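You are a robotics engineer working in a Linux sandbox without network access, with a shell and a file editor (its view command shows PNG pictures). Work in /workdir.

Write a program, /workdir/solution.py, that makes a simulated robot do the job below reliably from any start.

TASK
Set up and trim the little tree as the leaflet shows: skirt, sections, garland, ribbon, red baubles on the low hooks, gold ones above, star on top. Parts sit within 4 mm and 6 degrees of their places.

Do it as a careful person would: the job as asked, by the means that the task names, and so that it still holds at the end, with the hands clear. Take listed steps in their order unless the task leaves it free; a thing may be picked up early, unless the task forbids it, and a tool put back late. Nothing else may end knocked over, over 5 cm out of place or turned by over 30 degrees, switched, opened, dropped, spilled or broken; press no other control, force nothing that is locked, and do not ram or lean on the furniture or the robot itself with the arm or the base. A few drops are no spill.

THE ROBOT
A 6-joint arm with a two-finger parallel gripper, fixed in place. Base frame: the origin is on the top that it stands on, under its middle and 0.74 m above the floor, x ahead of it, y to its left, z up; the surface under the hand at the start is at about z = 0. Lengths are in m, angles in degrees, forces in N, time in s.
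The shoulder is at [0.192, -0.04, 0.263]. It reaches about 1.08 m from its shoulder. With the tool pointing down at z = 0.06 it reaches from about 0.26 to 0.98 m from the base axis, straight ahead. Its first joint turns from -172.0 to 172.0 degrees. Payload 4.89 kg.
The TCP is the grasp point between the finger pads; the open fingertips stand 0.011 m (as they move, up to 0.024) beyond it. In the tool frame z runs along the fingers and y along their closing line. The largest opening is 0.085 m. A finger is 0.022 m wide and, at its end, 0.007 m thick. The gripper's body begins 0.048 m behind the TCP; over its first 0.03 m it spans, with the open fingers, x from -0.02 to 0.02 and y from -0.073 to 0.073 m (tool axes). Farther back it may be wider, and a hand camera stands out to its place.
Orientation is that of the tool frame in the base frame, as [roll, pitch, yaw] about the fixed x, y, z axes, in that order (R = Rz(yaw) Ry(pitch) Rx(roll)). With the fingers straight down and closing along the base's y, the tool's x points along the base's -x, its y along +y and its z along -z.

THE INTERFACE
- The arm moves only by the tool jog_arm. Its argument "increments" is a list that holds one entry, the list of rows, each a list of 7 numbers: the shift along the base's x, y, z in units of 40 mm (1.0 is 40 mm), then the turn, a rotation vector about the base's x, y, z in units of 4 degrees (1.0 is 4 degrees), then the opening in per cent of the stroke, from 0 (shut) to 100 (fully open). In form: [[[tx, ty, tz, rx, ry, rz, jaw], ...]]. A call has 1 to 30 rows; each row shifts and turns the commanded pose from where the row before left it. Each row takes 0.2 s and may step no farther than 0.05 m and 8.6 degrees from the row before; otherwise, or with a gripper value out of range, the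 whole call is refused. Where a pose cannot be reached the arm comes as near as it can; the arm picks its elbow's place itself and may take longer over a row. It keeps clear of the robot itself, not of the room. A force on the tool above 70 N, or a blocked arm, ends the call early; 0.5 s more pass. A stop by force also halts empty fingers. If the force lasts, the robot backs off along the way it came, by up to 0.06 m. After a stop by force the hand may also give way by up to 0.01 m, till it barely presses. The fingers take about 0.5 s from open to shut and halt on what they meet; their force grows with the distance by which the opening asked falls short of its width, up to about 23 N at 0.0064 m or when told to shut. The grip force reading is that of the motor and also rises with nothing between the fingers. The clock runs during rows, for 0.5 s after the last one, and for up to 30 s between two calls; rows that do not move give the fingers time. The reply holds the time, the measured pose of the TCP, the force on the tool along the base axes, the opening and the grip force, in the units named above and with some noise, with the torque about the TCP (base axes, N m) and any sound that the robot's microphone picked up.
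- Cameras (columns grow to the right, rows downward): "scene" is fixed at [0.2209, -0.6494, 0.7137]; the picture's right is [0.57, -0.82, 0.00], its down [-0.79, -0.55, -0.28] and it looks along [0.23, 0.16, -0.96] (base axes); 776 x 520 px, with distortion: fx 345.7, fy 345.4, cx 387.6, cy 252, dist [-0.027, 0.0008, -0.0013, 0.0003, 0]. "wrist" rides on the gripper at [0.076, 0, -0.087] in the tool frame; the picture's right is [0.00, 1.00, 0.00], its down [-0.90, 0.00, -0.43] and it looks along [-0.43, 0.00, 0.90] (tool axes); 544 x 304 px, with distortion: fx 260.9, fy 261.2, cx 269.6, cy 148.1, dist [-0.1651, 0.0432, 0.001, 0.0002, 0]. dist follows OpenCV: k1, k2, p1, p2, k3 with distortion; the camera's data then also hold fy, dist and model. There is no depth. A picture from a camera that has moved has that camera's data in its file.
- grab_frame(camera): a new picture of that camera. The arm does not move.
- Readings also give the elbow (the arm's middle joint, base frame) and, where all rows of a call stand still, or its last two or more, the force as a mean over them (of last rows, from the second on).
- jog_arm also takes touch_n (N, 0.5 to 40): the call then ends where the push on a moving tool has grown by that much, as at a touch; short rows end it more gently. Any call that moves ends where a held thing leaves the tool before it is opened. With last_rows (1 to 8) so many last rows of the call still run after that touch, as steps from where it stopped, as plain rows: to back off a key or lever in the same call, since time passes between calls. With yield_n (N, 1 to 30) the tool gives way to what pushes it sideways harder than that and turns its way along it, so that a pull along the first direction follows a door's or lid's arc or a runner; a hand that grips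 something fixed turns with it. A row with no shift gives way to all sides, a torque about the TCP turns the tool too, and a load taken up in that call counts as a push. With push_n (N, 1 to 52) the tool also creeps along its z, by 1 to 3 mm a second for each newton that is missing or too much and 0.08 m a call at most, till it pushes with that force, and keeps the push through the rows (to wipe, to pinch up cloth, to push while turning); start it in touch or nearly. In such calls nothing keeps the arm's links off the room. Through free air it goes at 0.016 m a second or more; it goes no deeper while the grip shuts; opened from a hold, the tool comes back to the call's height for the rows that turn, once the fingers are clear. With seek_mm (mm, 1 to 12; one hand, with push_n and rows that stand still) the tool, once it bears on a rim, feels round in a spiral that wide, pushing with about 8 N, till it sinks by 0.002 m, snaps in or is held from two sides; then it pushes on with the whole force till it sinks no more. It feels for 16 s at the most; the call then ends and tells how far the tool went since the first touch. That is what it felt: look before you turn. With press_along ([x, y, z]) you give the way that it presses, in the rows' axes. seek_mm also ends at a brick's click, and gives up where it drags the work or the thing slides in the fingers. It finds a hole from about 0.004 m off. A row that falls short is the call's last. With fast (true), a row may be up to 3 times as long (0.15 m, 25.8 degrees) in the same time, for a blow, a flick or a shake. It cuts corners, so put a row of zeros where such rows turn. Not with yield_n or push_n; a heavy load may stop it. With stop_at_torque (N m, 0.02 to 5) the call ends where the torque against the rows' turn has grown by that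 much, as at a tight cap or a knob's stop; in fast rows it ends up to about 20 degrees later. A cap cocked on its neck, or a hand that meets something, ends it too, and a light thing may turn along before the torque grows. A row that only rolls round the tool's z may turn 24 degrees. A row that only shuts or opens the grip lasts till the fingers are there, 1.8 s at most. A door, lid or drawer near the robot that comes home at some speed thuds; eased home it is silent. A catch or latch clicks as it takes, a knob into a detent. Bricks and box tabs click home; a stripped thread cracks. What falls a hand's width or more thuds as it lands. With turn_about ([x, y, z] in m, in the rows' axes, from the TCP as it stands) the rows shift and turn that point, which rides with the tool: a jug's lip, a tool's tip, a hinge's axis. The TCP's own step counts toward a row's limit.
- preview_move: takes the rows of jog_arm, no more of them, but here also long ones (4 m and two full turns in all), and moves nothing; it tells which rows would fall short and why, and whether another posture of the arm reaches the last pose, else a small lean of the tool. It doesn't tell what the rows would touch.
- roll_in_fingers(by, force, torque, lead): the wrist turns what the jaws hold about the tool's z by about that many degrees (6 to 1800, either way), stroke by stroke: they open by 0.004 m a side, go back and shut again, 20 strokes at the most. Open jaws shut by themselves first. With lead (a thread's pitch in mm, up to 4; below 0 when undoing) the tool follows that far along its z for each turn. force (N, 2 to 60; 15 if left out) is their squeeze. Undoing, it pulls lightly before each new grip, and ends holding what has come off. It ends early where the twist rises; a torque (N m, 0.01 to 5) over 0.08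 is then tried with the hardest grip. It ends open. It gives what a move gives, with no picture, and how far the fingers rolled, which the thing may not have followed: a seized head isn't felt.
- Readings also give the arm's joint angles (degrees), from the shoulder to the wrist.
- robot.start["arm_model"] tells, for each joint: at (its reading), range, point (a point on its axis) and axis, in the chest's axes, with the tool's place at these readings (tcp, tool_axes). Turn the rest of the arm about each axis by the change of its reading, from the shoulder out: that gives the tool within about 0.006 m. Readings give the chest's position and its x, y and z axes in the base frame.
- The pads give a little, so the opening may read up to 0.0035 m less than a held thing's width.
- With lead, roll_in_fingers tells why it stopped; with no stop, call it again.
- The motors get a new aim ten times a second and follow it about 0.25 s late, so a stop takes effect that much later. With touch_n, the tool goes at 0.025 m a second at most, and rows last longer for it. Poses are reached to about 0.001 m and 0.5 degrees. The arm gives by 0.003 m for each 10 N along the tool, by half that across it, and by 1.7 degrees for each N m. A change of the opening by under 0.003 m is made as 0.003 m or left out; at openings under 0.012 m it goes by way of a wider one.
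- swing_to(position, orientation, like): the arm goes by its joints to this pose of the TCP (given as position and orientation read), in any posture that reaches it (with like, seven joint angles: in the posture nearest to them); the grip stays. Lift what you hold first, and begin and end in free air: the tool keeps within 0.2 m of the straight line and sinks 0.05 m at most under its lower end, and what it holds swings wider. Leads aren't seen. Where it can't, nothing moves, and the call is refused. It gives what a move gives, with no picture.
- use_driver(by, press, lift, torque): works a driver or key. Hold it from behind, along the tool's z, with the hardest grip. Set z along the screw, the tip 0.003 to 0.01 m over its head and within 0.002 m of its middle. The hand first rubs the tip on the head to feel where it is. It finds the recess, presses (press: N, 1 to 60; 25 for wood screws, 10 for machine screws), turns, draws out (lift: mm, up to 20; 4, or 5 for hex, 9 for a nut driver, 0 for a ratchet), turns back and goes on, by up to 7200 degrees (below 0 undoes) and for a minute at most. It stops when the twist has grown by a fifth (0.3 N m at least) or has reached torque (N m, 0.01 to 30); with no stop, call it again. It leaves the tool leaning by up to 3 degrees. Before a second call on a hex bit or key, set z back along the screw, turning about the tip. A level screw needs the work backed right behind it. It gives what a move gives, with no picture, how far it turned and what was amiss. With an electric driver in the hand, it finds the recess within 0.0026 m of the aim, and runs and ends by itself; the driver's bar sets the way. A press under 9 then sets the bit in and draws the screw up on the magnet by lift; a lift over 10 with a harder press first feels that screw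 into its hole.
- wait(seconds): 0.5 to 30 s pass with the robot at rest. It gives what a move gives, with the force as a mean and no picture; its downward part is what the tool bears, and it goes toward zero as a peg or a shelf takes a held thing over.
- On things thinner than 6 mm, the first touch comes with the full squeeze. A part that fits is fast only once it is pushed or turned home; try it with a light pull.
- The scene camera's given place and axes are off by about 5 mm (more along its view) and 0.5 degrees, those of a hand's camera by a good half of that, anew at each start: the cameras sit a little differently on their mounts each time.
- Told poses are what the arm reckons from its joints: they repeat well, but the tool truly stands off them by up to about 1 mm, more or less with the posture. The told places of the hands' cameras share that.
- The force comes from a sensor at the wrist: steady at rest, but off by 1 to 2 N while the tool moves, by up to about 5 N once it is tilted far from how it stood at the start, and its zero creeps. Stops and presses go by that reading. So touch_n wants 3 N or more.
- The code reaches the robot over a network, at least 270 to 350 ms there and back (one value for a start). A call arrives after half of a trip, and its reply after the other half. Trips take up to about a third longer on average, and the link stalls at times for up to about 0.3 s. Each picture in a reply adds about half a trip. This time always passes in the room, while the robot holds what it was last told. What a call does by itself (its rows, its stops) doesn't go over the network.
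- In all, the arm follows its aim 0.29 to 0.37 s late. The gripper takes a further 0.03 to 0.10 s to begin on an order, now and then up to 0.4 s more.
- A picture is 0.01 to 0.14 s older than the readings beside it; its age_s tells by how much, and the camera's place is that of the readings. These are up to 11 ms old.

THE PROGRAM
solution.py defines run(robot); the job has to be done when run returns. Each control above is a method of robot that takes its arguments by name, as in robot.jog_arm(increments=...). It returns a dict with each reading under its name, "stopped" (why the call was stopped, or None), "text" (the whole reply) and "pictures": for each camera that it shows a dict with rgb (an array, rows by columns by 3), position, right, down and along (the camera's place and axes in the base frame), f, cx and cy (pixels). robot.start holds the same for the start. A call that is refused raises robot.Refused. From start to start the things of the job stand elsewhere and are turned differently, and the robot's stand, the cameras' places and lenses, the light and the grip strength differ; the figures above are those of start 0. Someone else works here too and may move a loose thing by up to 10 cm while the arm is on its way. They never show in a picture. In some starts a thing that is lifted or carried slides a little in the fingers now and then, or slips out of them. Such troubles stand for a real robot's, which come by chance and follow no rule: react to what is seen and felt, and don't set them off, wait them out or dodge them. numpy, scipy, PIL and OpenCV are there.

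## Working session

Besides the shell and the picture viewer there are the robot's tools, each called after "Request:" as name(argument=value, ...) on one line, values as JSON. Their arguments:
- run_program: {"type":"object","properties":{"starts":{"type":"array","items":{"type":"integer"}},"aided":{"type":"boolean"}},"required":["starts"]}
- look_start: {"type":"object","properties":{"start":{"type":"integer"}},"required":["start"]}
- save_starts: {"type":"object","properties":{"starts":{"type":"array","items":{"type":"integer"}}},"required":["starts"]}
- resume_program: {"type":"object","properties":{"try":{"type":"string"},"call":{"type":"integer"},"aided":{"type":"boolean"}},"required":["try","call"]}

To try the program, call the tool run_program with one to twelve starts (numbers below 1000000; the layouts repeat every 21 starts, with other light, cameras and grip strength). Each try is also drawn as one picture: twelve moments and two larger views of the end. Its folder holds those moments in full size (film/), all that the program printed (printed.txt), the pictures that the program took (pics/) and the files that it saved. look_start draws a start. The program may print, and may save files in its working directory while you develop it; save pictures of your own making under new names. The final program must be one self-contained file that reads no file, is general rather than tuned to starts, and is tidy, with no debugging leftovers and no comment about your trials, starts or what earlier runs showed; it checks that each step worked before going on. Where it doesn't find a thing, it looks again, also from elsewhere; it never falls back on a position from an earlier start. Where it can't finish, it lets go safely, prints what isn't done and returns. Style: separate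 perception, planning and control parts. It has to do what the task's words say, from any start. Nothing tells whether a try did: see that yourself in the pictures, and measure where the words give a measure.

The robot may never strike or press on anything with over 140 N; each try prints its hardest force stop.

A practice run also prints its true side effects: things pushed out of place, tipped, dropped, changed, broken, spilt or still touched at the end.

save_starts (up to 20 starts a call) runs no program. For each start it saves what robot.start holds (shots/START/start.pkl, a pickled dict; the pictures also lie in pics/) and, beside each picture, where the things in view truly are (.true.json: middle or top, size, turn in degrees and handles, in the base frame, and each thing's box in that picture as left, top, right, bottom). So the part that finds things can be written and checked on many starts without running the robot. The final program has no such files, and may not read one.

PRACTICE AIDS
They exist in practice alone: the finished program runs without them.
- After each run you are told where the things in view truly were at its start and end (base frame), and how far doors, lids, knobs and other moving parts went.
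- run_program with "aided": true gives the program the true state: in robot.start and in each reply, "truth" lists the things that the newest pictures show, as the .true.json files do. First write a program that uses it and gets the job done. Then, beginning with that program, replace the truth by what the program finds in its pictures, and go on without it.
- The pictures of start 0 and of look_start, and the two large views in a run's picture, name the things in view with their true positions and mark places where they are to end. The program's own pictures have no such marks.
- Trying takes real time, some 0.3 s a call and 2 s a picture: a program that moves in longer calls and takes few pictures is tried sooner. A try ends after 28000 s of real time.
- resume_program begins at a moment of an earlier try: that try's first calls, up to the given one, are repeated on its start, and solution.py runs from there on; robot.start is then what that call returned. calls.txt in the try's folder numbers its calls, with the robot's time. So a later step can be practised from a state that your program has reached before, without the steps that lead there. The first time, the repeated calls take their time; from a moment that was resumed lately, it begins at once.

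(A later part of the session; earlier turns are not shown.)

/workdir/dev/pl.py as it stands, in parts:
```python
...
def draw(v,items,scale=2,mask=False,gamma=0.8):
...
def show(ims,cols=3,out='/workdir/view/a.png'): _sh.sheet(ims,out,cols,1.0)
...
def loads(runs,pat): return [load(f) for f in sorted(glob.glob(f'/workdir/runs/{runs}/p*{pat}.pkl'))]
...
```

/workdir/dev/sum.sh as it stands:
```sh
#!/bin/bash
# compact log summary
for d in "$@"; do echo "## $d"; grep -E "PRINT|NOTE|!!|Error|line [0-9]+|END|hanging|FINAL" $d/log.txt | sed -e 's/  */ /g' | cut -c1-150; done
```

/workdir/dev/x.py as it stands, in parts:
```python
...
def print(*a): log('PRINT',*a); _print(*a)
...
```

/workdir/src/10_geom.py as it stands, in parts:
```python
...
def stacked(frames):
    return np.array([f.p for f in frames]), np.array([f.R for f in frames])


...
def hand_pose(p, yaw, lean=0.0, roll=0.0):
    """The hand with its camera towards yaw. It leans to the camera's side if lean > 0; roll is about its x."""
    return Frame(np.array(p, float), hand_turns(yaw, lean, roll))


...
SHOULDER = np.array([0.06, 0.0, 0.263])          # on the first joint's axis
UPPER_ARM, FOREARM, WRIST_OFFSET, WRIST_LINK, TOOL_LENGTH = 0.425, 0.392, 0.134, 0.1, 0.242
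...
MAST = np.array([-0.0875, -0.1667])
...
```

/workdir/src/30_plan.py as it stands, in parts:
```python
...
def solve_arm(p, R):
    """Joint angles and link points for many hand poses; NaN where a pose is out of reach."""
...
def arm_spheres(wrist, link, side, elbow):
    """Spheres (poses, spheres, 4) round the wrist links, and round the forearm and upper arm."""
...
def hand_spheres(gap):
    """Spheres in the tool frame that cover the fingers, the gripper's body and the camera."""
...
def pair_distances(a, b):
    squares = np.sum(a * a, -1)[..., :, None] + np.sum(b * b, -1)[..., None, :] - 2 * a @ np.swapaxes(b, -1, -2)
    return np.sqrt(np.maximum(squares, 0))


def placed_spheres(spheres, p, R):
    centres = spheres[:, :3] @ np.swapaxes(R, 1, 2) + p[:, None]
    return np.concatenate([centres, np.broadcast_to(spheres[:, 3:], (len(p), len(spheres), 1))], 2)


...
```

Request:
run_program(starts=[22,19,28,27], aided=true)

```text
start 22: the program ran to its end; ended at 892 s after 432 calls; force stops 0; side effects: none; picture: runs/024_start22/film.png
truly, at the start (base frame, m): little tree stand middle [0.313, -0.498, 0.047], turned 68.0 degrees; mini red bauble middle [0.255, -0.326, 0.034], turned 88.0 degrees; mini red bauble middle [0.257, -0.281, 0.034], turned 88.0 degrees; large tree section middle [0.304, -0.911, 0.047], turned 99.0 degrees; mini red bauble middle [0.259, -0.235, 0.034], turned 88.0 degrees; mini red bauble middle [0.26, -0.189, 0.034], turned 88.0 degrees; small tree section middle [0.456, -0.054, 0.05], turned 88.0 degrees; mini gold bauble middle [0.209, -0.325, 0.034], turned 88.0 degrees; mini gold bauble middle [0.211, -0.279, 0.034], turned 88.0 degrees; wired bead garland middle [0.231, -0.659, 0.005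], turned 91.0 degrees; mini gold bauble middle [0.213, -0.233, 0.034], turned 88.0 degrees; mini gold bauble middle [0.214, -0.187, 0.034], turned 88.0 degrees; middle tree section middle [0.43, -0.266, 0.044], turned 90.0 degrees; wired ribbon hoop middle [0.293, -0.023, 0.009], turned 82.0 degrees; star topper middle [0.239, -0.138, 0.049], turned 88.0 degrees; little tree skirt middle [0.408, -0.669, 0.022], turned 91.0 degrees
truly, at the end (base frame, m): mini red bauble middle [0.201, -0.456, 0.051], turned 68.0 degrees; mini red bauble middle [0.426, -0.54, 0.051], turned 70.0 degrees; large tree section middle [0.314, -0.498, 0.117], turned 70.0 degrees; mini red bauble middle [0.356, -0.385, 0.051], turned 160.0 degrees; mini red bauble middle [0.272, -0.61, 0.051], turned -21.0 degrees; small tree section middle [0.314, -0.498, 0.262], turned 93.0 degrees; mini gold bauble middle [0.403, -0.531, 0.125], turned 70.0 degrees; mini gold bauble middle [0.225, -0.464, 0.125], turned -110.0 degrees; wired bead garland middle [0.313, -0.498, 0.109], turned -35.0 degrees; mini gold bauble middle [0.28, -0.587, 0.125], turned -21.0 degrees; mini gold bauble middle [0.347, -0.409, 0.125], turned 159.0 degrees; middle tree section middle [0.314, -0.498, 0.188], turned 69.0 degrees; wired ribbon hoop middle [0.314, -0.497, 0.184], turned 148.0 degrees; star topper middle [0.314, -0.498, 0.333], turned 71.0 degrees; little tree skirt middle [0.314, -0.498, 0.023], turned 85.0 degrees
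Trouble: there is no way to grip the ribbon.
The tree is set up and trimmed.

start 19: the program ran to its end; ended at 1116 s after 532 calls; force stops 0; side effects: none; picture: runs/024_start19/film.png
truly, at the start (base frame, m): little tree stand middle [0.312, -0.466, 0.047], turned 89.0 degrees; mini red bauble middle [0.218, -0.376, 0.034], turned 92.0 degrees; mini red bauble middle [0.216, -0.33, 0.034], turned 92.0 degrees; large tree section middle [0.353, -0.92, 0.047], turned 110.0 degrees; mini red bauble middle [0.215, -0.284, 0.034], turned 92.0 degrees; mini red bauble middle [0.213, -0.238, 0.034], turned 92.0 degrees; small tree section middle [0.468, -0.058, 0.05], turned 104.0 degrees; mini gold bauble middle [0.172, -0.377, 0.034], turned 92.0 degrees; mini gold bauble middle [0.17, -0.331, 0.034], turned 92.0 degrees; wired bead garland middle [0.213, -0.661, 0.005], turned 92.0 degrees; mini gold bauble middle [0.169, -0.285, 0.034], turned 92.0 degrees; mini gold bauble middle [0.167, -0.239, 0.034], turned 92.0 degrees; middle tree section middle [0.436, -0.28, 0.044], turned 91.0 degrees; wired ribbon hoop middle [0.285, -0.048, 0.009], turned 109.0 degrees; star topper middle [0.189, -0.188, 0.049], turned 92.0 degrees; little tree skirt middle [0.39, -0.66, 0.022], turned 86.0 degrees
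truly, at the end (base frame, m): mini red bauble middle [0.33, -0.347, 0.051], turned -9.0 degrees; mini red bauble middle [0.193, -0.449, 0.051], turned -98.0 degrees; large tree section middle [0.312, -0.467, 0.117], turned 81.0 degrees; mini red bauble middle [0.431, -0.484, 0.051], turned 82.0 degrees; mini red bauble middle [0.294, -0.586, 0.051], turned -8.0 degrees; small tree section middle [0.312, -0.467, 0.262], turned 105.0 degrees; mini gold bauble middle [0.217, -0.452, 0.125], turned 81.0 degrees; mini gold bauble middle [0.327, -0.372, 0.125], turned 172.0 degrees; wired bead garland middle [0.312, -0.468, 0.11], turned 98.0 degrees; mini gold bauble middle [0.297, -0.561, 0.125], turned -9.0 degrees; mini gold bauble middle [0.406, -0.482, 0.125], turned 80.0 degrees; middle tree section middle [0.312, -0.467, 0.188], turned 81.0 degrees; wired ribbon hoop middle [0.312, -0.466, 0.184], turned -156.0 degrees; star topper middle [0.312, -0.466, 0.333], turned 82.0 degrees; little tree skirt middle [0.313, -0.466, 0.023], turned 90.0 degrees
Trouble: there is no way to carry the red bauble 1.
Trouble: there is no way to grip the red bauble 1.
Trouble: the hand was held up on its way.
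The tree is set up and trimmed.

start 28: the program ran to its end; ended at 908 s after 431 calls; force stops 0; side effects: none; picture: runs/024_start28/film.png
truly, at the start (base frame, m): little tree stand middle [0.361, -0.493, 0.047], turned 69.0 degrees; mini red bauble middle [0.143, -0.383, 0.034], turned 74.0 degrees; mini red bauble middle [0.156, -0.339, 0.034], turned 74.0 degrees; large tree section middle [0.326, -0.925, 0.047], turned 82.0 degrees; mini red bauble middle [0.169, -0.295, 0.034], turned 74.0 degrees; mini red bauble middle [0.181, -0.251, 0.034], turned 74.0 degrees; small tree section middle [0.464, -0.044, 0.05], turned 97.0 degrees; mini gold bauble middle [0.099, -0.37, 0.034], turned 74.0 degrees; mini gold bauble middle [0.112, -0.326, 0.034], turned 74.0 degrees; wired bead garland middle [0.233, -0.674, 0.005], turned 79.0 degrees; mini gold bauble middle [0.124, -0.282, 0.034], turned 74.0 degrees; mini gold bauble middle [0.137, -0.238, 0.034], turned 74.0 degrees; middle tree section middle [0.43, -0.285, 0.044], turned 87.0 degrees; wired ribbon hoop middle [0.303, -0.013, 0.009], turned 86.0 degrees; star topper middle [0.173, -0.196, 0.049], turned 74.0 degrees; little tree skirt middle [0.444, -0.668, 0.022], turned 85.0 degrees
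truly, at the end (base frame, m): mini red bauble middle [0.241, -0.492, 0.051], turned -90.0 degrees; mini red bauble middle [0.361, -0.614, 0.051], turned 2.0 degrees; large tree section middle [0.361, -0.493, 0.117], turned 90.0 degrees; mini red bauble middle [0.362, -0.373, 0.051], turned 179.0 degrees; mini red bauble middle [0.482, -0.494, 0.051], turned 87.0 degrees; small tree section middle [0.361, -0.493, 0.262], turned 98.0 degrees; mini gold bauble middle [0.457, -0.494, 0.125], turned 90.0 degrees; mini gold bauble middle [0.362, -0.398, 0.125], turned 179.0 degrees; wired bead garland middle [0.362, -0.493, 0.11], turned 79.0 degrees; mini gold bauble middle [0.266, -0.492, 0.125], turned -90.0 degrees; mini gold bauble middle [0.361, -0.589, 0.125], turned 0.0 degrees; middle tree section middle [0.361, -0.493, 0.188], turned 89.0 degrees; wired ribbon hoop middle [0.361, -0.493, 0.184], turned -31.0 degrees; star topper middle [0.361, -0.493, 0.333], turned -90.0 degrees; little tree skirt middle [0.361, -0.494, 0.023], turned 93.0 degrees
The tree is set up and trimmed.

start 27: the program ran to its end; ended at 1935 s after 1076 calls; force stops 0; side effects: none; picture: runs/024_start27/film.png
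truly, at the start (base frame, m): little tree stand middle [0.376, -0.493, 0.047], turned 108.0 degrees; mini red bauble middle [0.193, -0.439, 0.034], turned 83.0 degrees; mini red bauble middle [0.199, -0.393, 0.034], turned 83.0 degrees; large tree section middle [0.278, -0.919, 0.047], turned 76.0 degrees; mini red bauble middle [0.205, -0.347, 0.034], turned 83.0 degrees; mini red bauble middle [0.211, -0.302, 0.034], turned 83.0 degrees; small tree section middle [0.461, -0.059, 0.05], turned 81.0 degrees; mini gold bauble middle [0.148, -0.433, 0.034], turned 83.0 degrees; mini gold bauble middle [0.154, -0.387, 0.034], turned 83.0 degrees; wired bead garland middle [0.207, -0.656, 0.005], turned 91.0 degrees; mini gold bauble middle [0.16, -0.341, 0.034], turned 83.0 degrees; mini gold bauble middle [0.165, -0.296, 0.034], turned 83.0 degrees; middle tree section middle [0.412, -0.275, 0.044], turned 95.0 degrees; wired ribbon hoop middle [0.239, -0.039, 0.009], turned 93.0 degrees; star topper middle [0.195, -0.249, 0.049], turned 83.0 degrees; little tree skirt middle [0.417, -0.667, 0.022], turned 86.0 degrees
truly, at the end (base frame, m): mini red bauble middle [0.375, -0.614, 0.051], turned 180.0 degrees; mini red bauble middle [0.497, -0.494, 0.051], turned 91.0 degrees; large tree section middle [0.376, -0.494, 0.117], turned 90.0 degrees; mini red bauble middle [0.256, -0.493, 0.051], turned -90.0 degrees; mini red bauble middle [0.377, -0.373, 0.051], turned 179.0 degrees; small tree section middle [0.375, -0.493, 0.262], turned 85.0 degrees; mini gold bauble middle [0.281, -0.493, 0.125], turned -90.0 degrees; mini gold bauble middle [0.471, -0.494, 0.125], turned 92.0 degrees; wired bead garland middle [0.377, -0.493, 0.11], turned -88.0 degrees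; mini gold bauble middle [0.375, -0.589, 0.125], turned 0.0 degrees; mini gold bauble middle [0.376, -0.398, 0.125], turned 0.0 degrees; middle tree section middle [0.376, -0.493, 0.188], turned 90.0 degrees; wired ribbon hoop middle [0.376, -0.493, 0.184], turned 52.0 degrees; star topper middle [0.376, -0.493, 0.333], turned -1.0 degrees; little tree skirt middle [0.375, -0.494, 0.023], turned 86.0 degrees
Trouble: the large section has shifted in the fingers.
Trouble: the hand was held up on its way.
Trouble: the gold bauble 4 cannot be made out.
Trouble: the gold bauble 4 cannot be made out.
Trouble: the gold bauble 4 cannot be made out.
Trouble: the gold bauble 4 cannot be made out.
Trouble: the gold bauble 4 cannot be made out.
Trouble: the gold bauble 4 cannot be made out.
Trouble: the gold bauble 4 cannot be made out.
Trouble: the gold bauble 4 cannot be made out.
Trouble: the gold bauble 4 cannot be made out.
The tree is set up and trimmed.
```

```bash
cd /workdir && dev/sum.sh runs/024* | cut -c1-130 | awk '!s[$0]++' | head -90
```

```text
## runs/024_start19
PRINT Trouble: there is no way to carry the red bauble 1.
NOTE shift red bauble 1
PRINT Trouble: there is no way to grip the red bauble 1.
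 fix loop !!NO 0.20/50 [ 0.2134 -0.3316 0.0064] yaw -79.5 tilt 18.6 err 1 -2 -0 tilt 19/20 
PRINT Trouble: the hand was held up on its way.
 fix gold !!NO 0.00/0 [ 0.3257 -0.3731 0.0959] yaw 172.8 tilt 3.4 err 0 -2 -1 y1 tilt 3/2 
 fix red !!NO 0.03/65 [ 0.2937 -0.5846 0.0219] yaw -8.9 tilt 1.1 err -1 1 -1 y-1 tilt 1/1 
PRINT The tree is set up and trimmed.
FINAL bauble tilts [1, 0, 0, 1, 1, 1, 1, 1]
END t 1115.0 cpu 102
## runs/024_start22
PRINT Trouble: there is no way to grip the ribbon.
NOTE push ribbon 2.1
 fix gold !!NO 0.33/7 [ 0.3466 -0.4093 0.0971] yaw 160.0 tilt 0.7 err -1 -0 0 y1 tilt 1/1 
 fix red !!NO 0.01/65 [ 0.2725 -0.6087 0.023 ] yaw -20.3 tilt 1.3 err 1 1 -0 y1 tilt 1/1 
 fix star !!NO 0.11/29 [ 0.2398 -0.1351 0.0402] yaw 87.0 tilt 1.6 err 0 0 0 y-2 tilt 2/0 change [ 0.5 -0.3 -0.1] [ 0.7 -1.5 -0.4]
 fix star !!NO 0.11/32 [ 0.3138 -0.4963 0.3277] yaw 69.7 tilt 1.0 err 0 2 1 y-1 tilt 1/1 change [ 0.3 -0. -0.1] [0.1 1. 0. ]
FINAL bauble tilts [1, 1, 1, 1, 0, 0, 0, 0]
END t 891.3 cpu 70
## runs/024_start27
PRINT Trouble: the large section has shifted in the fingers.
NOTE push ribbon 2.2
NOTE shift gold bauble 4
 fix loop !!NO 0.25/47 [ 0.1401 -0.3953 0.0189] yaw 121.7 tilt 88.7 err -1 -1 -0 tilt 89/89 
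 !! MOVED p116_gold_sight_look_twice star topper [ 3. -2. 0. -1.] 0
PRINT Trouble: the gold bauble 4 cannot be made out.
 fix loop !!NO 0.22/50 [ 0.1962 -0.3587 0.0138] yaw -22.3 tilt 64.1 err 6 6 -7 tilt 64/14 
 fix loop !!NO 0.23/50 [ 0.1965 -0.3587 0.0139] yaw -27.3 tilt 66.8 err 7 7 -8 tilt 67/14 
 fix loop !!NO 0.25/50 [ 0.1964 -0.3587 0.0133] yaw -23.3 tilt 63.8 err 6 6 -7 tilt 64/14 
 fix loop !!NO 0.24/50 [ 0.1996 -0.3614 0.0139] yaw 30.9 tilt 68.1 err 3 10 -9 tilt 68/14 
 fix gold !!NO 0.00/0 [ 0.2798 -0.493 0.0962] yaw -90.2 tilt 0.0 err -1 -0 -1 y-0 tilt 0/1 
 fix red !!NO 0.01/65 [ 0.4953 -0.4941 0.022 ] yaw 89.7 tilt 0.0 err -2 -0 -1 y-1 tilt 0/1 
 fix star !!NO 0.10/31 [ 0.1959 -0.2521 0.0399] yaw 82.5 tilt 0.3 err 0 0 -0 y-0 tilt 0/0 change [-0.5 0. 0.3] [-0.2 0.5 -0. ]
FINAL bauble tilts [0, 1, 1, 1, 1, 1, 0, 1]
END t 1934.3 cpu 172
## runs/024_start28
NOTE push ribbon 2.6
NOTE push ribbon 2.3
 fix red !!NO 0.13/65 [ 0.3446 -0.609 0.0226] yaw -2.6 tilt 0.4 err -17 5 -0 y-5 tilt 0/0 
 fix gold !!NO 0.00/0 [ 0.4544 -0.4948 0.0957] yaw 89.7 tilt 0.0 err -3 -1 -1 y1 tilt 0/1 
FINAL bauble tilts [0, 0, 1, 0, 1, 0, 0, 1]
END t 907.4 cpu 67
```

```bash
cd /workdir && echo 22; sed -n '/== ribbon/,/== small/p' runs/024_start22/log.txt | sed -e 's/  */ /g'| cut -c1-150; echo 27; sed -n '/== large/,/== garland/p' runs/024_start27/log.txt | sed -e 's/  */ /g'| cut -c1-170 | head -16;  echo 19; sed -n '/== red/,/== gold/p' runs/024_start19/log.txt | sed -e 's/  */ /g'| cut -c1-170 | grep -B14 -A6 "PRINT" | head -90
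```

```text
22
== ribbon t 273.4 cpu 39
 # p031_ribbon_locate_sight t 278.5 hand [ 0.283 -0.066 0.149] [ 75. -20. 0.]
 fix ribbon OK 0.28/100 [ 0.2927 -0.0219 0.018 ] yaw -0.0 tilt 180.0 err -0 1 0 y-0 tilt 180/0 
 grip ribbon None
PRINT Trouble: there is no way to grip the ribbon.
 jog {'touch_n': 10} t 282.0 [0.2824, -0.0657, 0.1884] left [ 0.3 -0.5 0.5] F [0.3, -0.3, -2.2] gap 0.0372 None
 # p032_ribbon_build_check_tree t 286.8 hand [ 0.302 -0.542 0.392] [ 75. -20. 0.]
 fix large OK 0.69/48 [ 0.3126 -0.4962 0.0705] yaw 69.7 tilt 0.0 err -1 2 0 y-0 tilt 0/0 
== ribbon t 286.8 cpu 40
 # p033_ribbon_sight_look_twice t 292.9 hand [ 0.281 -0.064 0.157] [ 75. -20. -0.]
 # p034_ribbon_sight_look_twice t 296.6 hand [0.309 0.038 0.152] [75. 20. 0.]
 fix ribbon OK 0.49/200 [ 0.2941 -0.0228 -0. ] yaw 0.0 tilt 0.0 err 1 0 -0 y-0 tilt 0/0 
 grip ribbon [ 54. 41. -30.] world [ 54. 41. -30.]
 # p035_ribbon_take_close_on t 303.4 hand [0.33 0.011 0.061] [ 54. 41. -30.]
 fix ribbon OK 0.48/93 [ 0.294 -0.023 -0. ] yaw -0.0 tilt 0.0 err 1 -0 -0 y-0 tilt 0/0 
 jog {'touch_n': 5} t 309.9 [0.333, -0.0227, 0.0324] left [ 0.3 -0.1 -0.5] F [-1.0, -0.7, 2.9] gap 0.0151 None
 # p036_ribbon_take_gauge t 313.2 hand [ 0.333 -0.022 0.052] [ 54. 41. -30.]
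 fix ribbon OK 0.31/68 [ 0.2951 -0.0204 0.0193] yaw -1.7 tilt 0.4 err 1 -0 -1 y-0 tilt 0/0 change [ 0.9 2.3 -0.3] [ 0.6 0.2 -1.5]
 # p037_ribbon_bring_gauge t 320.1 hand [ 0.328 -0.461 0.281] [125. 41. -30.]
 fix ribbon OK 0.25/67 [ 0.3152 -0.4976 0.2487] yaw 70.1 tilt 1.1 err 1 1 -0 y0 tilt 1/0 change [-0.2 -1.7 -0.2] [-0.8 0.8 0.6]
 jog {'touch_n': 4} t 326.0 [0.3267, -0.461, 0.2138] left [ 0.1 -0.1 0.3] F [-4.3, -1.6, -1.3] gap 0.0028 None
 # p038_ribbon_lay_ring_ring_offset t 336.8 hand [ 0.308 -0.496 0.287] [0. 0. 0.]
 # p039_ribbon_lay_ring_ring_offset t 345.3 hand [ 0.32 -0.496 0.287] [180. -0. -0.]
 fix ribbon OK 0.41/176 [ 0.3116 -0.496 0.1755] yaw 69.6 tilt 1.5 err -1 0 1 y0 tilt 2/1 
 ring off [-1.8 0.9 0. ]
NOTE push ribbon 2.1
 jog {'touch_n': 5} t 358.7 [0.2517, -0.4657, 0.2049] left [-0.4 0.7 0.2] F [0.6, 0.5, 0.4] gap 0.0 None
 jog {'touch_n': 6} t 362.6 [0.2606, -0.4694, 0.2048] left [-0.4 -0.1 0.3] F [-1.0, 0.2, 1.6] gap 0.0 None
 # p040_ribbon_lay_ring_ring_offset t 369.1 hand [ 0.307 -0.496 0.288] [0. 0. 0.]
 # p041_ribbon_lay_ring_ring_offset t 377.7 hand [ 0.316 -0.496 0.288] [180. -0. 0.]
 fix ribbon OK 0.43/176 [ 0.3128 -0.4966 0.1756] yaw 69.7 tilt 3.1 err -1 1 1 y0 tilt 3/1 
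 ring off [-0.3 0.5 0. ]
== small t 377.7 cpu 45
27
== large t 115.7 cpu 23
 # p015_large_locate_sight t 120.4 hand [ 0.307 -0.888 0.214] [-135. -20. -0.]
 fix large OK 0.73/24 [ 0.2737 -0.9148 0. ] yaw 77.6 tilt 0.0 err -4 4 -0 y2 tilt 0/0 
 grip large section [75. 15. -0.] world [153. 15. 0.]
 # p016_large_take_close_on t 135.5 hand [ 0.258 -0.907 0.128] [153. 15. 0.]
 fix large OK 0.72/36 [ 0.2767 -0.9189 0. ] yaw 75.5 tilt 0.0 err -1 0 -0 y-1 tilt 0/0 
 jog {'touch_n': 5} t 141.8 [0.2712, -0.9152, 0.0839] left [ 0.1 -0.7 0.3] F [-0.7, 0.0, -1.4] gap 0.0428 None
PRINT Trouble: the large section has shifted in the fingers.
 jog {'touch_n': 10} t 148.2 [0.2717, -0.9149, 0.1433] left [-0.5 -0.2 0. ] F [0.2, 0.1, -2.5] gap 0.012 None
 jog {'touch_n': 5} t 153.7 [0.271, -0.9156, 0.1024] left [ -0.2 0.2 -102.4] F [0.3, -0.1, 0.1] gap 0.012 stopped in row 12: the force on the tool changed by as much as w
 # p017_large_build_check_tree t 163.5 hand [ 0.414 -0.517 0.393] [150. -20. 0.]
 fix skirt OK 0.66/120 [ 0.3725 -0.4951 -0.0001] yaw -0.0 tilt 0.0 err -2 -1 -1 y0 tilt 0/0 
== large t 163.5 cpu 33
 # p018_large_sight_look_twice t 168.6 hand [ 0.308 -0.887 0.252] [-135. -20. 0.]
 # p019_large_sight_look_twice t 173.9 hand [ 0.186 -0.867 0.232] [150. 20. -0.]
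 fix large OK 0.82/84 [ 0.2755 -0.9199 -0. ] yaw 74.6 tilt 0.0 err -2 -1 -1 y-0 tilt 0/0 
19
== red t 394.5 cpu 49
 # p042_red_fit_hang t 398.8 hand [ 0.188 -0.444 0.195] [170. 5. -0.]
 fix large OK 0.40/24 [ 0.3132 -0.4676 0.0705] yaw -10.2 tilt 0.0 err 1 -1 0 y-0 tilt 0/0 
 # p043_red_locate_sight t 402.4 hand [ 0.235 -0.298 0.152] [165. -20. 0.]
 fix tray OK 0.59/167 [ 0.1931 -0.2852 -0. ] yaw 92.0 tilt 0.0 
 grip red bauble 1 [90. 26. -0.] world [-178. 26. -0.]
 # p044_red_take_close_on t 409.0 hand [ 0.195 -0.378 0.08 ] [-178. 26. 0.]
 fix red OK 0.65/65 [ 0.2206 -0.3762 0.0056] yaw 90.9 tilt 2.5 err 1 0 -0 y-1 tilt 3/0 
 jog {'touch_n': 5} t 415.3 [0.2136, -0.3766, 0.0378] left [0.6 0.6 1. ] F [0.5, 0.0, 0.6] gap 0.0347 None
 # p045_red_take_gauge t 420.3 hand [ 0.202 -0.377 0.069] [-179. 29. 1.]
 fix red OK 0.34/43 [ 0.2094 -0.3785 0.037 ] yaw 90.5 tilt 5.3 err 2 -0 -1 y-0 tilt 5/5 change [-1.2 -1.1 0.6] [ 0.8 4.5 -0.3]
PRINT Trouble: there is no way to carry the red bauble 1.
 jog {'touch_n': 10} t 423.1 [0.2018, -0.3767, 0.0957] left [ 0. -0.4 13.7] F [0.3, -0.3, -0.6] gap 0.0277 None
 jog {'touch_n': 5} t 430.7 [0.2125, -0.3779, 0.0377] left [ 0.2 0.1 -37.7] F [0.5, 0.4, 1.0] gap 0.0277 stopped in row 23: the force on the tool changed by as much as wa
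 # p046_red_build_check_tree t 441.2 hand [ 0.359 -0.467 0.393] [-180. -20. -0.]
 fix large OK 0.68/48 [ 0.3125 -0.4677 0.0705] yaw 81.2 tilt 0.0 err 0 -1 0 y0 tilt 0/0 
== red t 441.2 cpu 53
 # p047_red_sight_look_twice t 446.8 hand [ 0.214 -0.372 0.094] [135. 20. -0.]
--
== red t 632.0 cpu 73
 # p067_red_sight_look_twice t 636.1 hand [ 0.248 -0.3 0.082] [-135. -20. 0.]
 # p068_red_sight_look_twice t 641.2 hand [ 0.212 -0.327 0.096] [150. 20. 0.]
 fix ball OK 0.92/80 [ 0.2179 -0.3305 0.0058] yaw -0.0 tilt 0.0 err -3 -3 1 tilt 0/20 
 fix loop OK 0.44/50 [ 0.2137 -0.3329 0.0064] yaw -63.0 tilt 19.5 err 1 -0 -0 tilt 19/20 
 # p069_red_fit_hang t 647.3 hand [ 0.332 -0.341 0.195] [82. 5. -0.]
 fix large OK 0.53/24 [ 0.3122 -0.4662 0.0703] yaw -9.2 tilt 0.0 err 0 1 -0 y-0 tilt 0/0 
 # p070_red_sight_look_twice t 654.3 hand [ 0.248 -0.299 0.082] [-135. -20. -0.]
 # p071_red_sight_look_twice t 661.2 hand [ 0.218 -0.324 0.095] [90. 20. 0.]
 fix ball OK 0.90/80 [ 0.2181 -0.3301 0.0069] yaw 0.0 tilt 0.0 err -3 -2 2 tilt 0/20 
 fix loop OK 0.36/50 [ 0.2131 -0.3173 0.0235] yaw 176.1 tilt 100.3 err 2 -15 -15 tilt 100/20 
 grip red bauble 1 None
NOTE shift red bauble 1
 grip red bauble 1 None
PRINT Trouble: there is no way to grip the red bauble 1.
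 jog {'touch_n': 10} t 668.2 [0.2183, -0.3234, 0.1348] left [-0.1 -0.2 0.1] F [0.3, 0.3, -1.6] gap 0.0371 None
 # p072_red_build_check_tree t 672.3 hand [ 0.313 -0.513 0.392] [ 90. -20. 0.]
 fix large OK 0.65/48 [ 0.3123 -0.4658 0.0703] yaw 81.4 tilt 0.0 err 0 1 -0 y0 tilt 0/0 
== red t 672.3 cpu 79
 # p073_red_fit_hang t 677.1 hand [ 0.332 -0.341 0.195] [81. 5. 0.]
 fix large OK 0.52/24 [ 0.3113 -0.4661 0.0703] yaw -9.6 tilt 0.0 err -1 1 -0 y-1 tilt 0/0 
```

```bash
cd /workdir && grep -n -E "^ *(1[89][0-9]|20[0-9])\b" runs/024_start19/calls.txt | head -5; head -3 runs/024_start19/calls.txt; cat > dev/t1.py <<'E'
exec(open('/workdir/dev/lib.py').read())
def info(pose,gap=0.028):
    p,R=stacked([pose]); a,l=solve_arm(p,R)
    near,far=arm_spheres(*l); hand=placed_spheres(hand_spheres(gap),p,R)
    column = np.broadcast_to([[*SHOULDER[:2], z, 0.075] for z in (0.12, 0.17, 0.22, 0.28)], (1, 4, 4))
    own=np.concatenate([far,column],1); ts=pair_distances(hand[..., :3], own[..., :3]) - hand[..., 3:] - own[:, None, :, 3]
    wrist,link,side,elbow=l; knee=wrist-WRIST_LINK*link; end=knee-0.127*side
    g=[(p, 0.16), (end + (elbow - end) / 6, 0.105), (elbow + (end - elbow) / 6, 0.091)]+[(knee - al * side, 0.076) for al in (0.0, 0.075, 0.15)]
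    print(np.round(a[0]),'self %.3f'%ts.min(),np.unravel_index(ts.argmin(),ts.shape)[1:],'mast',[round(float(np.linalg.norm(q[0,:2]-MAST)-k),3) for q,k in g], np.round(knee[0],3))
for p,l in (([0.2136,-0.3766,0.0378],26),([0.195,-0.378,0.08],26),([0.202,-0.377,0.069],26),([0.202,-0.377,0.069],29),([0.2018,-0.3767,0.0957],29),([0.2018,-0.3767,0.109],29)):
    info(hand_pose(p,-178.5,l))
E
python3 dev/t1.py; sed -n '/p047_red/,/p067_red/p' runs/024_start19/log.txt | sed -e 's/  */ /g'| cut -c1-150 | head -40
```

```text
180:180 388.9 s jog_arm
181:181 390.2 s wait
182:182 390.6 s preview_move
183:183 394.5 s jog_arm
184:184 394.9 s grab_frame
1 1.8 s jog_arm
2 2.2 s preview_move
3 7.8 s jog_arm
[-103.   24.  143.  160.   65. -106.] self 0.073 (np.int64(55), np.int64(0)) mast [0.207, 0.016, 0.015, 0.171, 0.099, 0.033] [ 0.13  -0.283  0.268]
[-106.   15.  143.  149.   65. -110.] self 0.073 (np.int64(55), np.int64(0)) mast [0.193, 0.001, 0.027, 0.16, 0.089, 0.022] [ 0.117 -0.286  0.312]
[-105.   17.  143.  152.   65. -108.] self 0.073 (np.int64(55), np.int64(0)) mast [0.198, 0.006, 0.022, 0.164, 0.092, 0.025] [ 0.122 -0.284  0.3  ]
[-107.   18.  143.  151.   63. -111.] self 0.072 (np.int64(55), np.int64(0)) mast [0.198, -0.001, 0.016, 0.157, 0.086, 0.019] [ 0.113 -0.286  0.298]
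[-107.   12.  142.  145.   63. -111.] self 0.072 (np.int64(55), np.int64(0)) mast [0.197, -0.003, 0.036, 0.157, 0.085, 0.018] [ 0.113 -0.286  0.325]
[-107.   10.  142.  141.   63. -111.] self 0.072 (np.int64(55), np.int64(0)) mast [0.197, -0.004, 0.047, 0.157, 0.085, 0.018] [ 0.113 -0.286  0.338]
 # p047_red_sight_look_twice t 446.8 hand [ 0.214 -0.372 0.094] [135. 20. -0.]
 # p048_red_sight_look_twice t 456.1 hand [ 0.198 -0.354 0.089] [-45. -10. 0.]
 fix ball OK 0.88/80 [ 0.219 -0.3762 0.0056] yaw 0.0 tilt 0.0 err -0 -1 -0 tilt 0/6 
 fix loop OK 0.59/50 [ 0.2179 -0.3765 0.0053] yaw -86.9 tilt 5.2 err 1 0 -1 tilt 5/6 
 # p049_red_fit_hang t 463.8 hand [ 0.439 -0.49 0.195] [-10. 5. -0.]
 fix large OK 0.45/26 [ 0.3137 -0.4677 0.0704] yaw -8.4 tilt 0.0 err 2 -1 -0 y1 tilt 0/0 
 # p050_red_locate_sight t 470.3 hand [ 0.151 -0.274 0.152] [-15. -20. -0.]
 fix tray OK 0.54/168 [ 0.1929 -0.2849 -0. ] yaw 91.9 tilt 0.0 
 grip red bauble 3 [-90. 41. -0.] world [ 2. 41. 0.]
 # p051_red_take_close_on t 476.1 hand [ 0.255 -0.283 0.072] [ 2. 41. 0.]
 fix red OK 0.66/65 [ 0.2151 -0.2847 0.0053] yaw 91.8 tilt 0.8 err 0 -1 -1 y-0 tilt 1/0 
 jog {'touch_n': 5} t 482.4 [0.2249, -0.2844, 0.0366] left [ 0.4 -0. 0. ] F [0.0, 1.3, 0.3] gap 0.0339 None
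 # p052_red_take_gauge t 486.1 hand [ 0.241 -0.284 0.064] [ 2. 42. 0.]
 fix red OK 0.71/52 [ 0.2283 -0.2858 0.0333] yaw 92.6 tilt 3.9 err -1 -1 -1 y1 tilt 4/4 change [-1.5 2.5 0.4] [1.9 2.8 1.1]
 # p053_red_bring_gauge t 492.6 hand [ 0.476 -0.491 0.073] [-7. 39. 4.]
 fix red OK 0.56/50 [ 0.4626 -0.4893 0.0413] yaw 81.5 tilt 1.7 err -3 -0 -1 y1 tilt 2/3 change [-0.1 1.7 -0.2] [ 1.6 0.7 -0. ]
 # p054_red_fit_hang t 501.9 hand [ 0.483 -0.497 0.106] [-6. 38. 5.]
 hung 0.50 [-0.6 1.3 0.2] lat 0.9 err 0 -0 -1 y-0 tilt 1/0
 fix red OK 0.50/65 [ 0.4309 -0.4857 0.0223] yaw 81.7 tilt 1.0 err 0 -0 -1 y-0 tilt 1/0 
== red t 501.9 cpu 59
 # p055_red_fit_hang t 513.0 hand [ 0.188 -0.449 0.195] [171. 5. -0.]
 fix large OK 0.52/24 [ 0.3137 -0.4676 0.0704] yaw -8.8 tilt 0.0 err 2 -1 -0 y0 tilt 0/0 
 # p056_red_locate_sight t 516.6 hand [ 0.235 -0.296 0.153] [165. -20. 0.]
 fix tray OK 0.49/165 [ 0.1933 -0.2853 -0. ] yaw 91.8 tilt 0.0 
 grip red bauble 2 [-45. 49. -0.] world [47. 49. 0.]
 # p057_red_take_close_on t 525.3 hand [ 0.25 -0.296 0.065] [47. 49. 0.]
 fix red OK 0.59/65 [ 0.2173 -0.3314 0.0054] yaw 91.1 tilt 0.9 err 1 -1 -1 y-1 tilt 1/0 
 jog {'touch_n': 5} t 531.7 [0.2263, -0.3223, 0.0357] left [-0.5 0.2 -0.6] F [0.1, 1.3, -0.9] gap 0.0343 None
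 # p058_red_take_gauge t 535.5 hand [ 0.239 -0.308 0.06 ] [45. 50. -1.]
 fix red OK 0.51/49 [ 0.2306 -0.3195 0.0311] yaw 93.2 tilt 4.0 err -1 -3 0 y0 tilt 4/6 change [-2. 0.3 0.5] [-3.5 1.1 2.3]
 # p059_red_bring_gauge t 552.8 hand [ 0.151 -0.452 0.07 ] [-143. 50. 2.]
 fix red OK 0.62/45 [ 0.1614 -0.4432 0.043 ] yaw -97.1 tilt 5.9 err 4 2 -0 y-0 tilt 6/4 change [-0.1 -0.6 1.7] [-1. 4.6 0.3]
 # p060_red_fit_hang t 562.2 hand [ 0.141 -0.48 0.095] [-139. 47. 8.]
 hung 0.70 [-1.8 0.9 -0.3] lat 0.0 err 3 1 -1 y0 tilt 0/0
 fix red OK 0.70/65 [ 0.1962 -0.4477 0.0219] yaw -98.0 tilt 0.0 err 3 1 -1 y0 tilt 0/0 
== red t 562.2 cpu 66
 # p061_red_fit_hang t 576.0 hand [ 0.345 -0.264 0.158] [-98. -45. -0.]
 fix large OK 0.66/36 [ 0.3135 -0.4664 0.0703] yaw -8.5 tilt 0.0 err 2 1 -0 y1 tilt 0/0 
 # p062_red_sight_look_twice t 589.8 hand [ 0.181 -0.354 0.084] [-30. -20. 0.]
 # p063_red_sight_look_twice t 598.5 hand [ 0.215 -0.37 0.093] [135. 20. 0.]
```

```bash
cd /workdir && sed -n '/p063_red/,/p067_red/p' runs/024_start19/log.txt | sed -e 's/  */ /g'| cut -c1-170; echo; sed -n '/NOTE shift gold/,+45p' runs/024_start27/log.txt | sed -e 's/  */ /g'| cut -c1-170; cat > dev/t1.py <<'E'
exec(open('/workdir/dev/pl.py').read())
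V=loads('024_start19','07[01]*')+loads('024_start27','11[5-8]*')
show([draw(v,[],1.5) for v in V],2)
E
python3 dev/t1.py
```

```text
 # p063_red_sight_look_twice t 598.5 hand [ 0.215 -0.37 0.093] [135. 20. 0.]
 fix ball OK 0.86/80 [ 0.2191 -0.3765 0.0062] yaw 0.0 tilt 0.0 err 0 -2 0 tilt 0/6 
 fix loop OK 0.58/50 [ 0.2185 -0.3781 0.0063] yaw 93.2 tilt 6.8 err 1 -0 0 tilt 7/6 
 grip red bauble 1 None
NOTE shift red bauble 1
 grip red bauble 1 [75. 15. -0.] world [170. 14. 7.]
 # p064_red_take_close_on t 606.4 hand [ 0.206 -0.367 0.082] [170. 14. 7.]
 fix red OK 0.82/65 [ 0.2191 -0.3779 0.0058] yaw 93.6 tilt 5.4 err 1 -0 -0 y2 tilt 5/6 
 jog {'touch_n': 5} t 612.6 [0.2148, -0.374, 0.0378] left [ 0.6 -0.1 -0.1] F [0.0, 0.6, 0.3] gap 0.0339 None
 # p065_red_take_gauge t 616.3 hand [ 0.209 -0.37 0.071] [170. 14. 5.]
 fix red OK 0.44/46 [ 0.2149 -0.375 0.0394] yaw 94.4 tilt 8.2 err 2 -0 0 y3 tilt 8/9 change [-1.5 -1.7 0.6] [-0.8 3.5 0.7]
 # p066_red_bring_gauge t 619.6 hand [ 0.213 -0.333 0.068] [-167. 13. -3.]
 fix red OK 0.63/45 [ 0.2183 -0.3311 0.0351] yaw 118.0 tilt 2.0 err 3 0 -1 y1 tilt 2/4 change [-0.2 0.5 -1.1] [ 2. -0.6 -1.8]
 jog {'touch_n': 4} t 627.3 [0.2117, -0.3329, 0.0384] left [-0.2 0.1 -2. ] F [1.1, 0.8, 1.6] gap 0.0281 stopped in row 21: the force on the tool changed by as much as was
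== red t 632.0 cpu 73
 # p067_red_sight_look_twice t 636.1 hand [ 0.248 -0.3 0.082] [-135. -20. 0.]

NOTE shift gold bauble 4
 grip gold bauble 4 [150. -0. 0.] world [-127. 0. -0.]
 # p092_gold_take_close_on t 836.9 hand [ 0.165 -0.298 0.084] [-127. -0. -0.]
 fix gold OK 0.46/65 [ 0.1648 -0.2966 0.0057] yaw 82.6 tilt 1.0 err -1 -1 -0 y-0 tilt 1/0 
 jog {'touch_n': 5} t 843.2 [0.1638, -0.2965, 0.0389] left [ 0.5 -0.3 -0.5] F [0.5, 0.2, -1.0] gap 0.034 None
 # p093_gold_take_gauge t 847.0 hand [ 0.163 -0.297 0.072] [-128. 1. 1.]
 fix gold OK 0.34/48 [ 0.1638 -0.2947 0.0408] yaw 82.3 tilt 3.7 err -1 0 1 y0 tilt 4/5 change [1.6 0.2 1.1] [ 2.5 -2.8 -0.2]
 # p094_gold_bring_gauge t 850.1 hand [ 0.158 -0.343 0.068] [-120. -1. 4.]
 fix gold OK 0.45/49 [ 0.1585 -0.3421 0.0359] yaw 90.0 tilt 0.9 err -1 1 -0 y0 tilt 1/3 change [ 0.6 0.2 -0.5] [ 0.7 -0.9 -0.1]
 jog {'touch_n': 4} t 858.1 [0.158, -0.3434, 0.0394] left [-0.5 0.5 -3.4] F [0.2, 0.8, 0.3] gap 0.028 stopped in row 22: the force on the tool changed by as much as was a
== gold t 862.9 cpu 81
 # p095_gold_sight_look_twice t 865.9 hand [ 0.19 -0.312 0.083] [-135. -20. -0.]
 # p096_gold_sight_look_twice t 873.4 hand [ 0.177 -0.41 0.054] [105. -50. 0.]
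 fix ball OK 0.64/80 [ 0.1587 -0.3424 0.0048] yaw 0.0 tilt 0.0 err -2 -2 -0 tilt 0/11 
 fix loop OK 0.26/50 [ 0.1571 -0.3439 0.005 ] yaw 93.9 tilt 8.7 err -1 -1 -0 tilt 9/11 
 # p097_gold_fit_hang t 879.2 hand [ 0.375 -0.391 0.269] [90. 5. -0.]
 fix middle OK 0.32/35 [ 0.3748 -0.4932 0.1443] yaw -0.2 tilt 0.0 err -1 -0 -0 y-0 tilt 0/0 
 # p098_gold_sight_look_twice t 883.4 hand [ 0.159 -0.386 0.081] [ 90. -20. 0.]
 # p099_gold_sight_look_twice t 887.8 hand [ 0.162 -0.337 0.094] [60. 20. 0.]
 fix ball OK 0.64/80 [ 0.1586 -0.3433 0.0057] yaw -0.0 tilt 0.0 err -2 -3 1 tilt 0/11 
 fix loop OK 0.28/50 [ 0.1659 -0.3314 0.0208] yaw 141.2 tilt 94.7 err -10 -15 -14 tilt 95/11 
 grip gold bauble 4 None
NOTE shift gold bauble 4
 grip gold bauble 4 [ 30. -60. -0.] world [-123. 35. -3.]
 # p100_gold_take_close_on t 905.8 hand [ 0.141 -0.376 0.072] [-123. 34. -3.]
 fix gold OK 0.34/65 [ 0.1656 -0.3308 0.021 ] yaw 141.2 tilt 94.8 err -10 -15 -14 y53 tilt 95/11 
 jog {'touch_n': 5} t 912.2 [0.1539, -0.3529, 0.0361] left [-0.4 0.7 -1. ] F [-0.2, 0.8, 2.7] gap 0.034 None
 # p101_gold_take_gauge t 916.0 hand [ 0.148 -0.365 0.064] [-124. 35. -4.]
 fix gold OK 0.26/52 [ 0.1606 -0.3419 0.0486] yaw 146.8 tilt 90.4 err -8 -15 -14 y61 tilt 90/13 change [ 1.4 0.9 -1.6] [ 3.3 -3.2 0.6]
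 # p102_gold_bring_gauge t 921.7 hand [ 0.167 -0.381 0.062] [-148. -56. -3.]
 fix gold OK 0.27/53 [ 0.1529 -0.3874 0.0357] yaw 179.2 tilt 5.9 err -11 -10 16 y30 tilt 6/101 change [-0.3 -1.2 -0.5] [-5.5 1.6 -1. ]
 jog {'touch_n': 4} t 929.7 [0.1672, -0.3795, 0.0487] left [ 0. -0. -19.1] F [-4.1, -1.5, -1.0] gap 0.028 None
PRINT Trouble: the hand was held up on its way.
 jog {'touch_n': 10} t 938.7 [0.2145, -0.3492, 0.1202] left [ 0.2 -0.4 1.2] F [-4.7, -1.6, -1.8] gap 0.0372 None
 # p103_gold_build_check_tree t 944.3 hand [ 0.415 -0.472 0.393] [-150. -20. 0.]
 fix large OK 0.47/42 [ 0.375 -0.4956 0.0703] yaw -0.3 tilt 0.0 err -1 -3 -0 y-0 tilt 0/0 
== gold t 944.3 cpu 90
 # p104_gold_sight_look_twice t 949.6 hand [ 0.19 -0.366 0.099] [-150. -20. -0.]
 # p105_gold_sight_look_twice t 953.6 hand [ 0.147 -0.392 0.112] [-150. 20. -0.]
 fix ball OK 0.68/80 [ 0.1524 -0.3873 0.0052] yaw 0.0 tilt 0.0 err -12 -8 13 tilt 0/89 
 fix loop OK 0.33/50 [ 0.1408 -0.3953 0.0199] yaw 128.1 tilt 92.0 err -0 -1 -1 tilt 92/89 
 # p106_gold_fit_hang t 959.5 hand [ 0.375 -0.312 0.232] [-90. -45. 0.]
 fix middle OK 0.42/36 [ 0.3751 -0.4933 0.1444] yaw -0.2 tilt 0.0 err -1 -0 -0 y-0 tilt 0/0 
 # p107_gold_sight_look_twice t 963.5 hand [ 0.164 -0.346 0.081] [-105. -20. -0.]
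 # p108_gold_sight_look_twice t 976.3 hand [ 0.154 -0.395 0.095] [-75. 20. 0.]
 fix ball OK 0.67/80 [ 0.1519 -0.3873 0.0051] yaw 0.0 tilt 0.0 err -12 -8 13 tilt 0/89 
NOTE shift gold bauble 4
 grip gold bauble 4 [-30. -60. 0.] world [33. 29. -3.]
 # p113_gold_take_close_on t 1022.4 hand [ 0.176 -0.368 0.076] [33. 29. -3.]
 fix gold OK 0.52/65 [ 0.1404 -0.3964 0.0191] yaw 123.5 tilt 89.1 err -1 -1 -0 y3 tilt 89/89 
 jog {'touch_n': 5} t 1028.9 [0.1596, -0.3817, 0.0373] left [-1.1 -0.4 -1.8] F [-2.0, -0.3, 0.5] gap 0.0344 stopped in row 14: the force on the tool changed by as much as
 # p114_gold_take_gauge t 1032.7 hand [ 0.168 -0.373 0.068] [32. 29. -5.]
 fix gold OK 0.45/50 [ 0.1475 -0.3892 0.051 ] yaw 124.6 tilt 89.6 err -4 -3 -2 y1 tilt 90/90 change [-1.5 0.4 -2.3] [-0.1 0.6 1.3]
 # p115_gold_bring_gauge t 1038.3 hand [ 0.196 -0.363 0.062] [ 58. -61. 1.]
 fix gold OK 0.52/50 [ 0.2037 -0.3494 0.0351] yaw 94.6 tilt 0.8 err -0 1 -5 y-2 tilt 1/1 change [-0.3 0.9 -0.9] [0.7 0.7 4.7]
 jog {'touch_n': 4} t 1046.1 [0.1946, -0.3624, 0.0311] left [0.4 0.2 0.1] F [0.5, -0.3, 1.2] gap 0.0276 None
== gold t 1050.9 cpu 99
 # p116_gold_sight_look_twice t 1054.0 hand [ 0.173 -0.379 0.08 ] [ 45. -20. 0.]
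 !! MOVED p116_gold_sight_look_twice star topper [ 3. -2. 0. -1.] 0
 # p117_gold_sight_look_twice t 1058.3 hand [ 0.208 -0.343 0.093] [60. 20. 0.]
 fix ball OK 0.65/80 [ 0.2054 -0.3509 0.0055] yaw 0.0 tilt 0.0 err -4 -3 0 tilt 0/14 
 fix loop None
 # p118_gold_search_look_twice t 1062.8 hand [ 0.182 -0.39 0.312] [ 60. -20. -0.]
 # p119_gold_search_look_twice t 1066.6 hand [ 0.282 -0.219 0.273] [60. 20. -0.]
 fix ball OK 0.59/80 [ 0.207 -0.3506 0.0065] yaw 0.0 tilt 0.0 err -2 -3 1 tilt 0/14 
 # p120_gold_sight_look_twice t 1071.2 hand [ 0.186 -0.388 0.082] [ 60. -20. 0.]
 # p121_gold_sight_look_twice t 1075.2 hand [ 0.211 -0.344 0.096] [60. 20. 0.]
 fix ball OK 0.64/80 [ 0.2053 -0.351 0.0049] yaw -0.0 tilt 0.0 err -4 -3 -0 tilt 0/14 
 fix loop None
 # p122_gold_search_look_twice t 1079.7 hand [ 0.182 -0.39 0.312] [ 60. -20. -0.]
 # p123_gold_search_look_twice t 1083.4 hand [ 0.282 -0.218 0.273] [60. 20. 0.]
 fix ball OK 0.57/80 [ 0.2063 -0.3507 0.0053] yaw -0.0 tilt 0.0 err -3 -3 0 tilt 0/14 
 # p124_gold_sight_look_twice t 1089.3 hand [ 0.185 -0.388 0.08 ] [ 60. -20. 0.]
 # p125_gold_sight_look_twice t 1093.4 hand [ 0.21 -0.345 0.096] [60. 20. 0.]
 fix ball OK 0.64/80 [ 0.2054 -0.351 0.0054] yaw 0.0 tilt 0.0 err -4 -3 0 tilt 0/14 
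 fix loop None
 # p126_gold_search_look_twice t 1097.9 hand [ 0.183 -0.39 0.312] [ 60. -20. 0.]
 # p127_gold_search_look_twice t 1101.7 hand [ 0.282 -0.219 0.272] [60. 20. -0.]
 fix ball OK 0.55/80 [ 0.2065 -0.3508 0.0049] yaw 0.0 tilt 0.0 err -3 -3 -0 tilt 0/14 
 # p128_gold_sight_look_twice t 1106.2 hand [ 0.185 -0.388 0.081] [ 60. -20. 0.]
 # p129_gold_sight_look_twice t 1110.1 hand [ 0.21 -0.345 0.095] [60. 20. 0.]
 fix ball OK 0.64/80 [ 0.2055 -0.3508 0.0054] yaw -0.0 tilt 0.0 err -4 -3 0 tilt 0/14 
 fix loop None
 # p130_gold_search_look_twice t 1114.6 hand [ 0.183 -0.39 0.312] [ 60. -20. 0.]
 # p131_gold_search_look_twice t 1118.3 hand [ 0.282 -0.219 0.272] [60. 20. -0.]
 fix ball OK 0.61/80 [ 0.2062 -0.3509 0.0043] yaw -0.0 tilt 0.0 err -3 -3 -1 tilt 0/14 
PRINT Trouble: the gold bauble 4 cannot be made out.
 jog {'touch_n': 10} t 1121.9 [0.2825, -0.219, 0.3124] left [-0.8 0.2 -0.2] F [-1.3, -0.2, -1.0] gap 0.0368 None
 # p132_gold_build_check_tree t 1125.8 hand [ 0.351 -0.533 0.392] [ 60. -20. 0.]
 fix large OK 0.55/36 [ 0.375 -0.4929 0.0703] yaw -0.3 tilt 0.0 err -1 0 -0 y-0 tilt 0/0 
== gold t 1125.8 cpu 106
 # p133_gold_sight_look_twice t 1130.8 hand [ 0.185 -0.388 0.082] [ 60. -20. 0.]
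```

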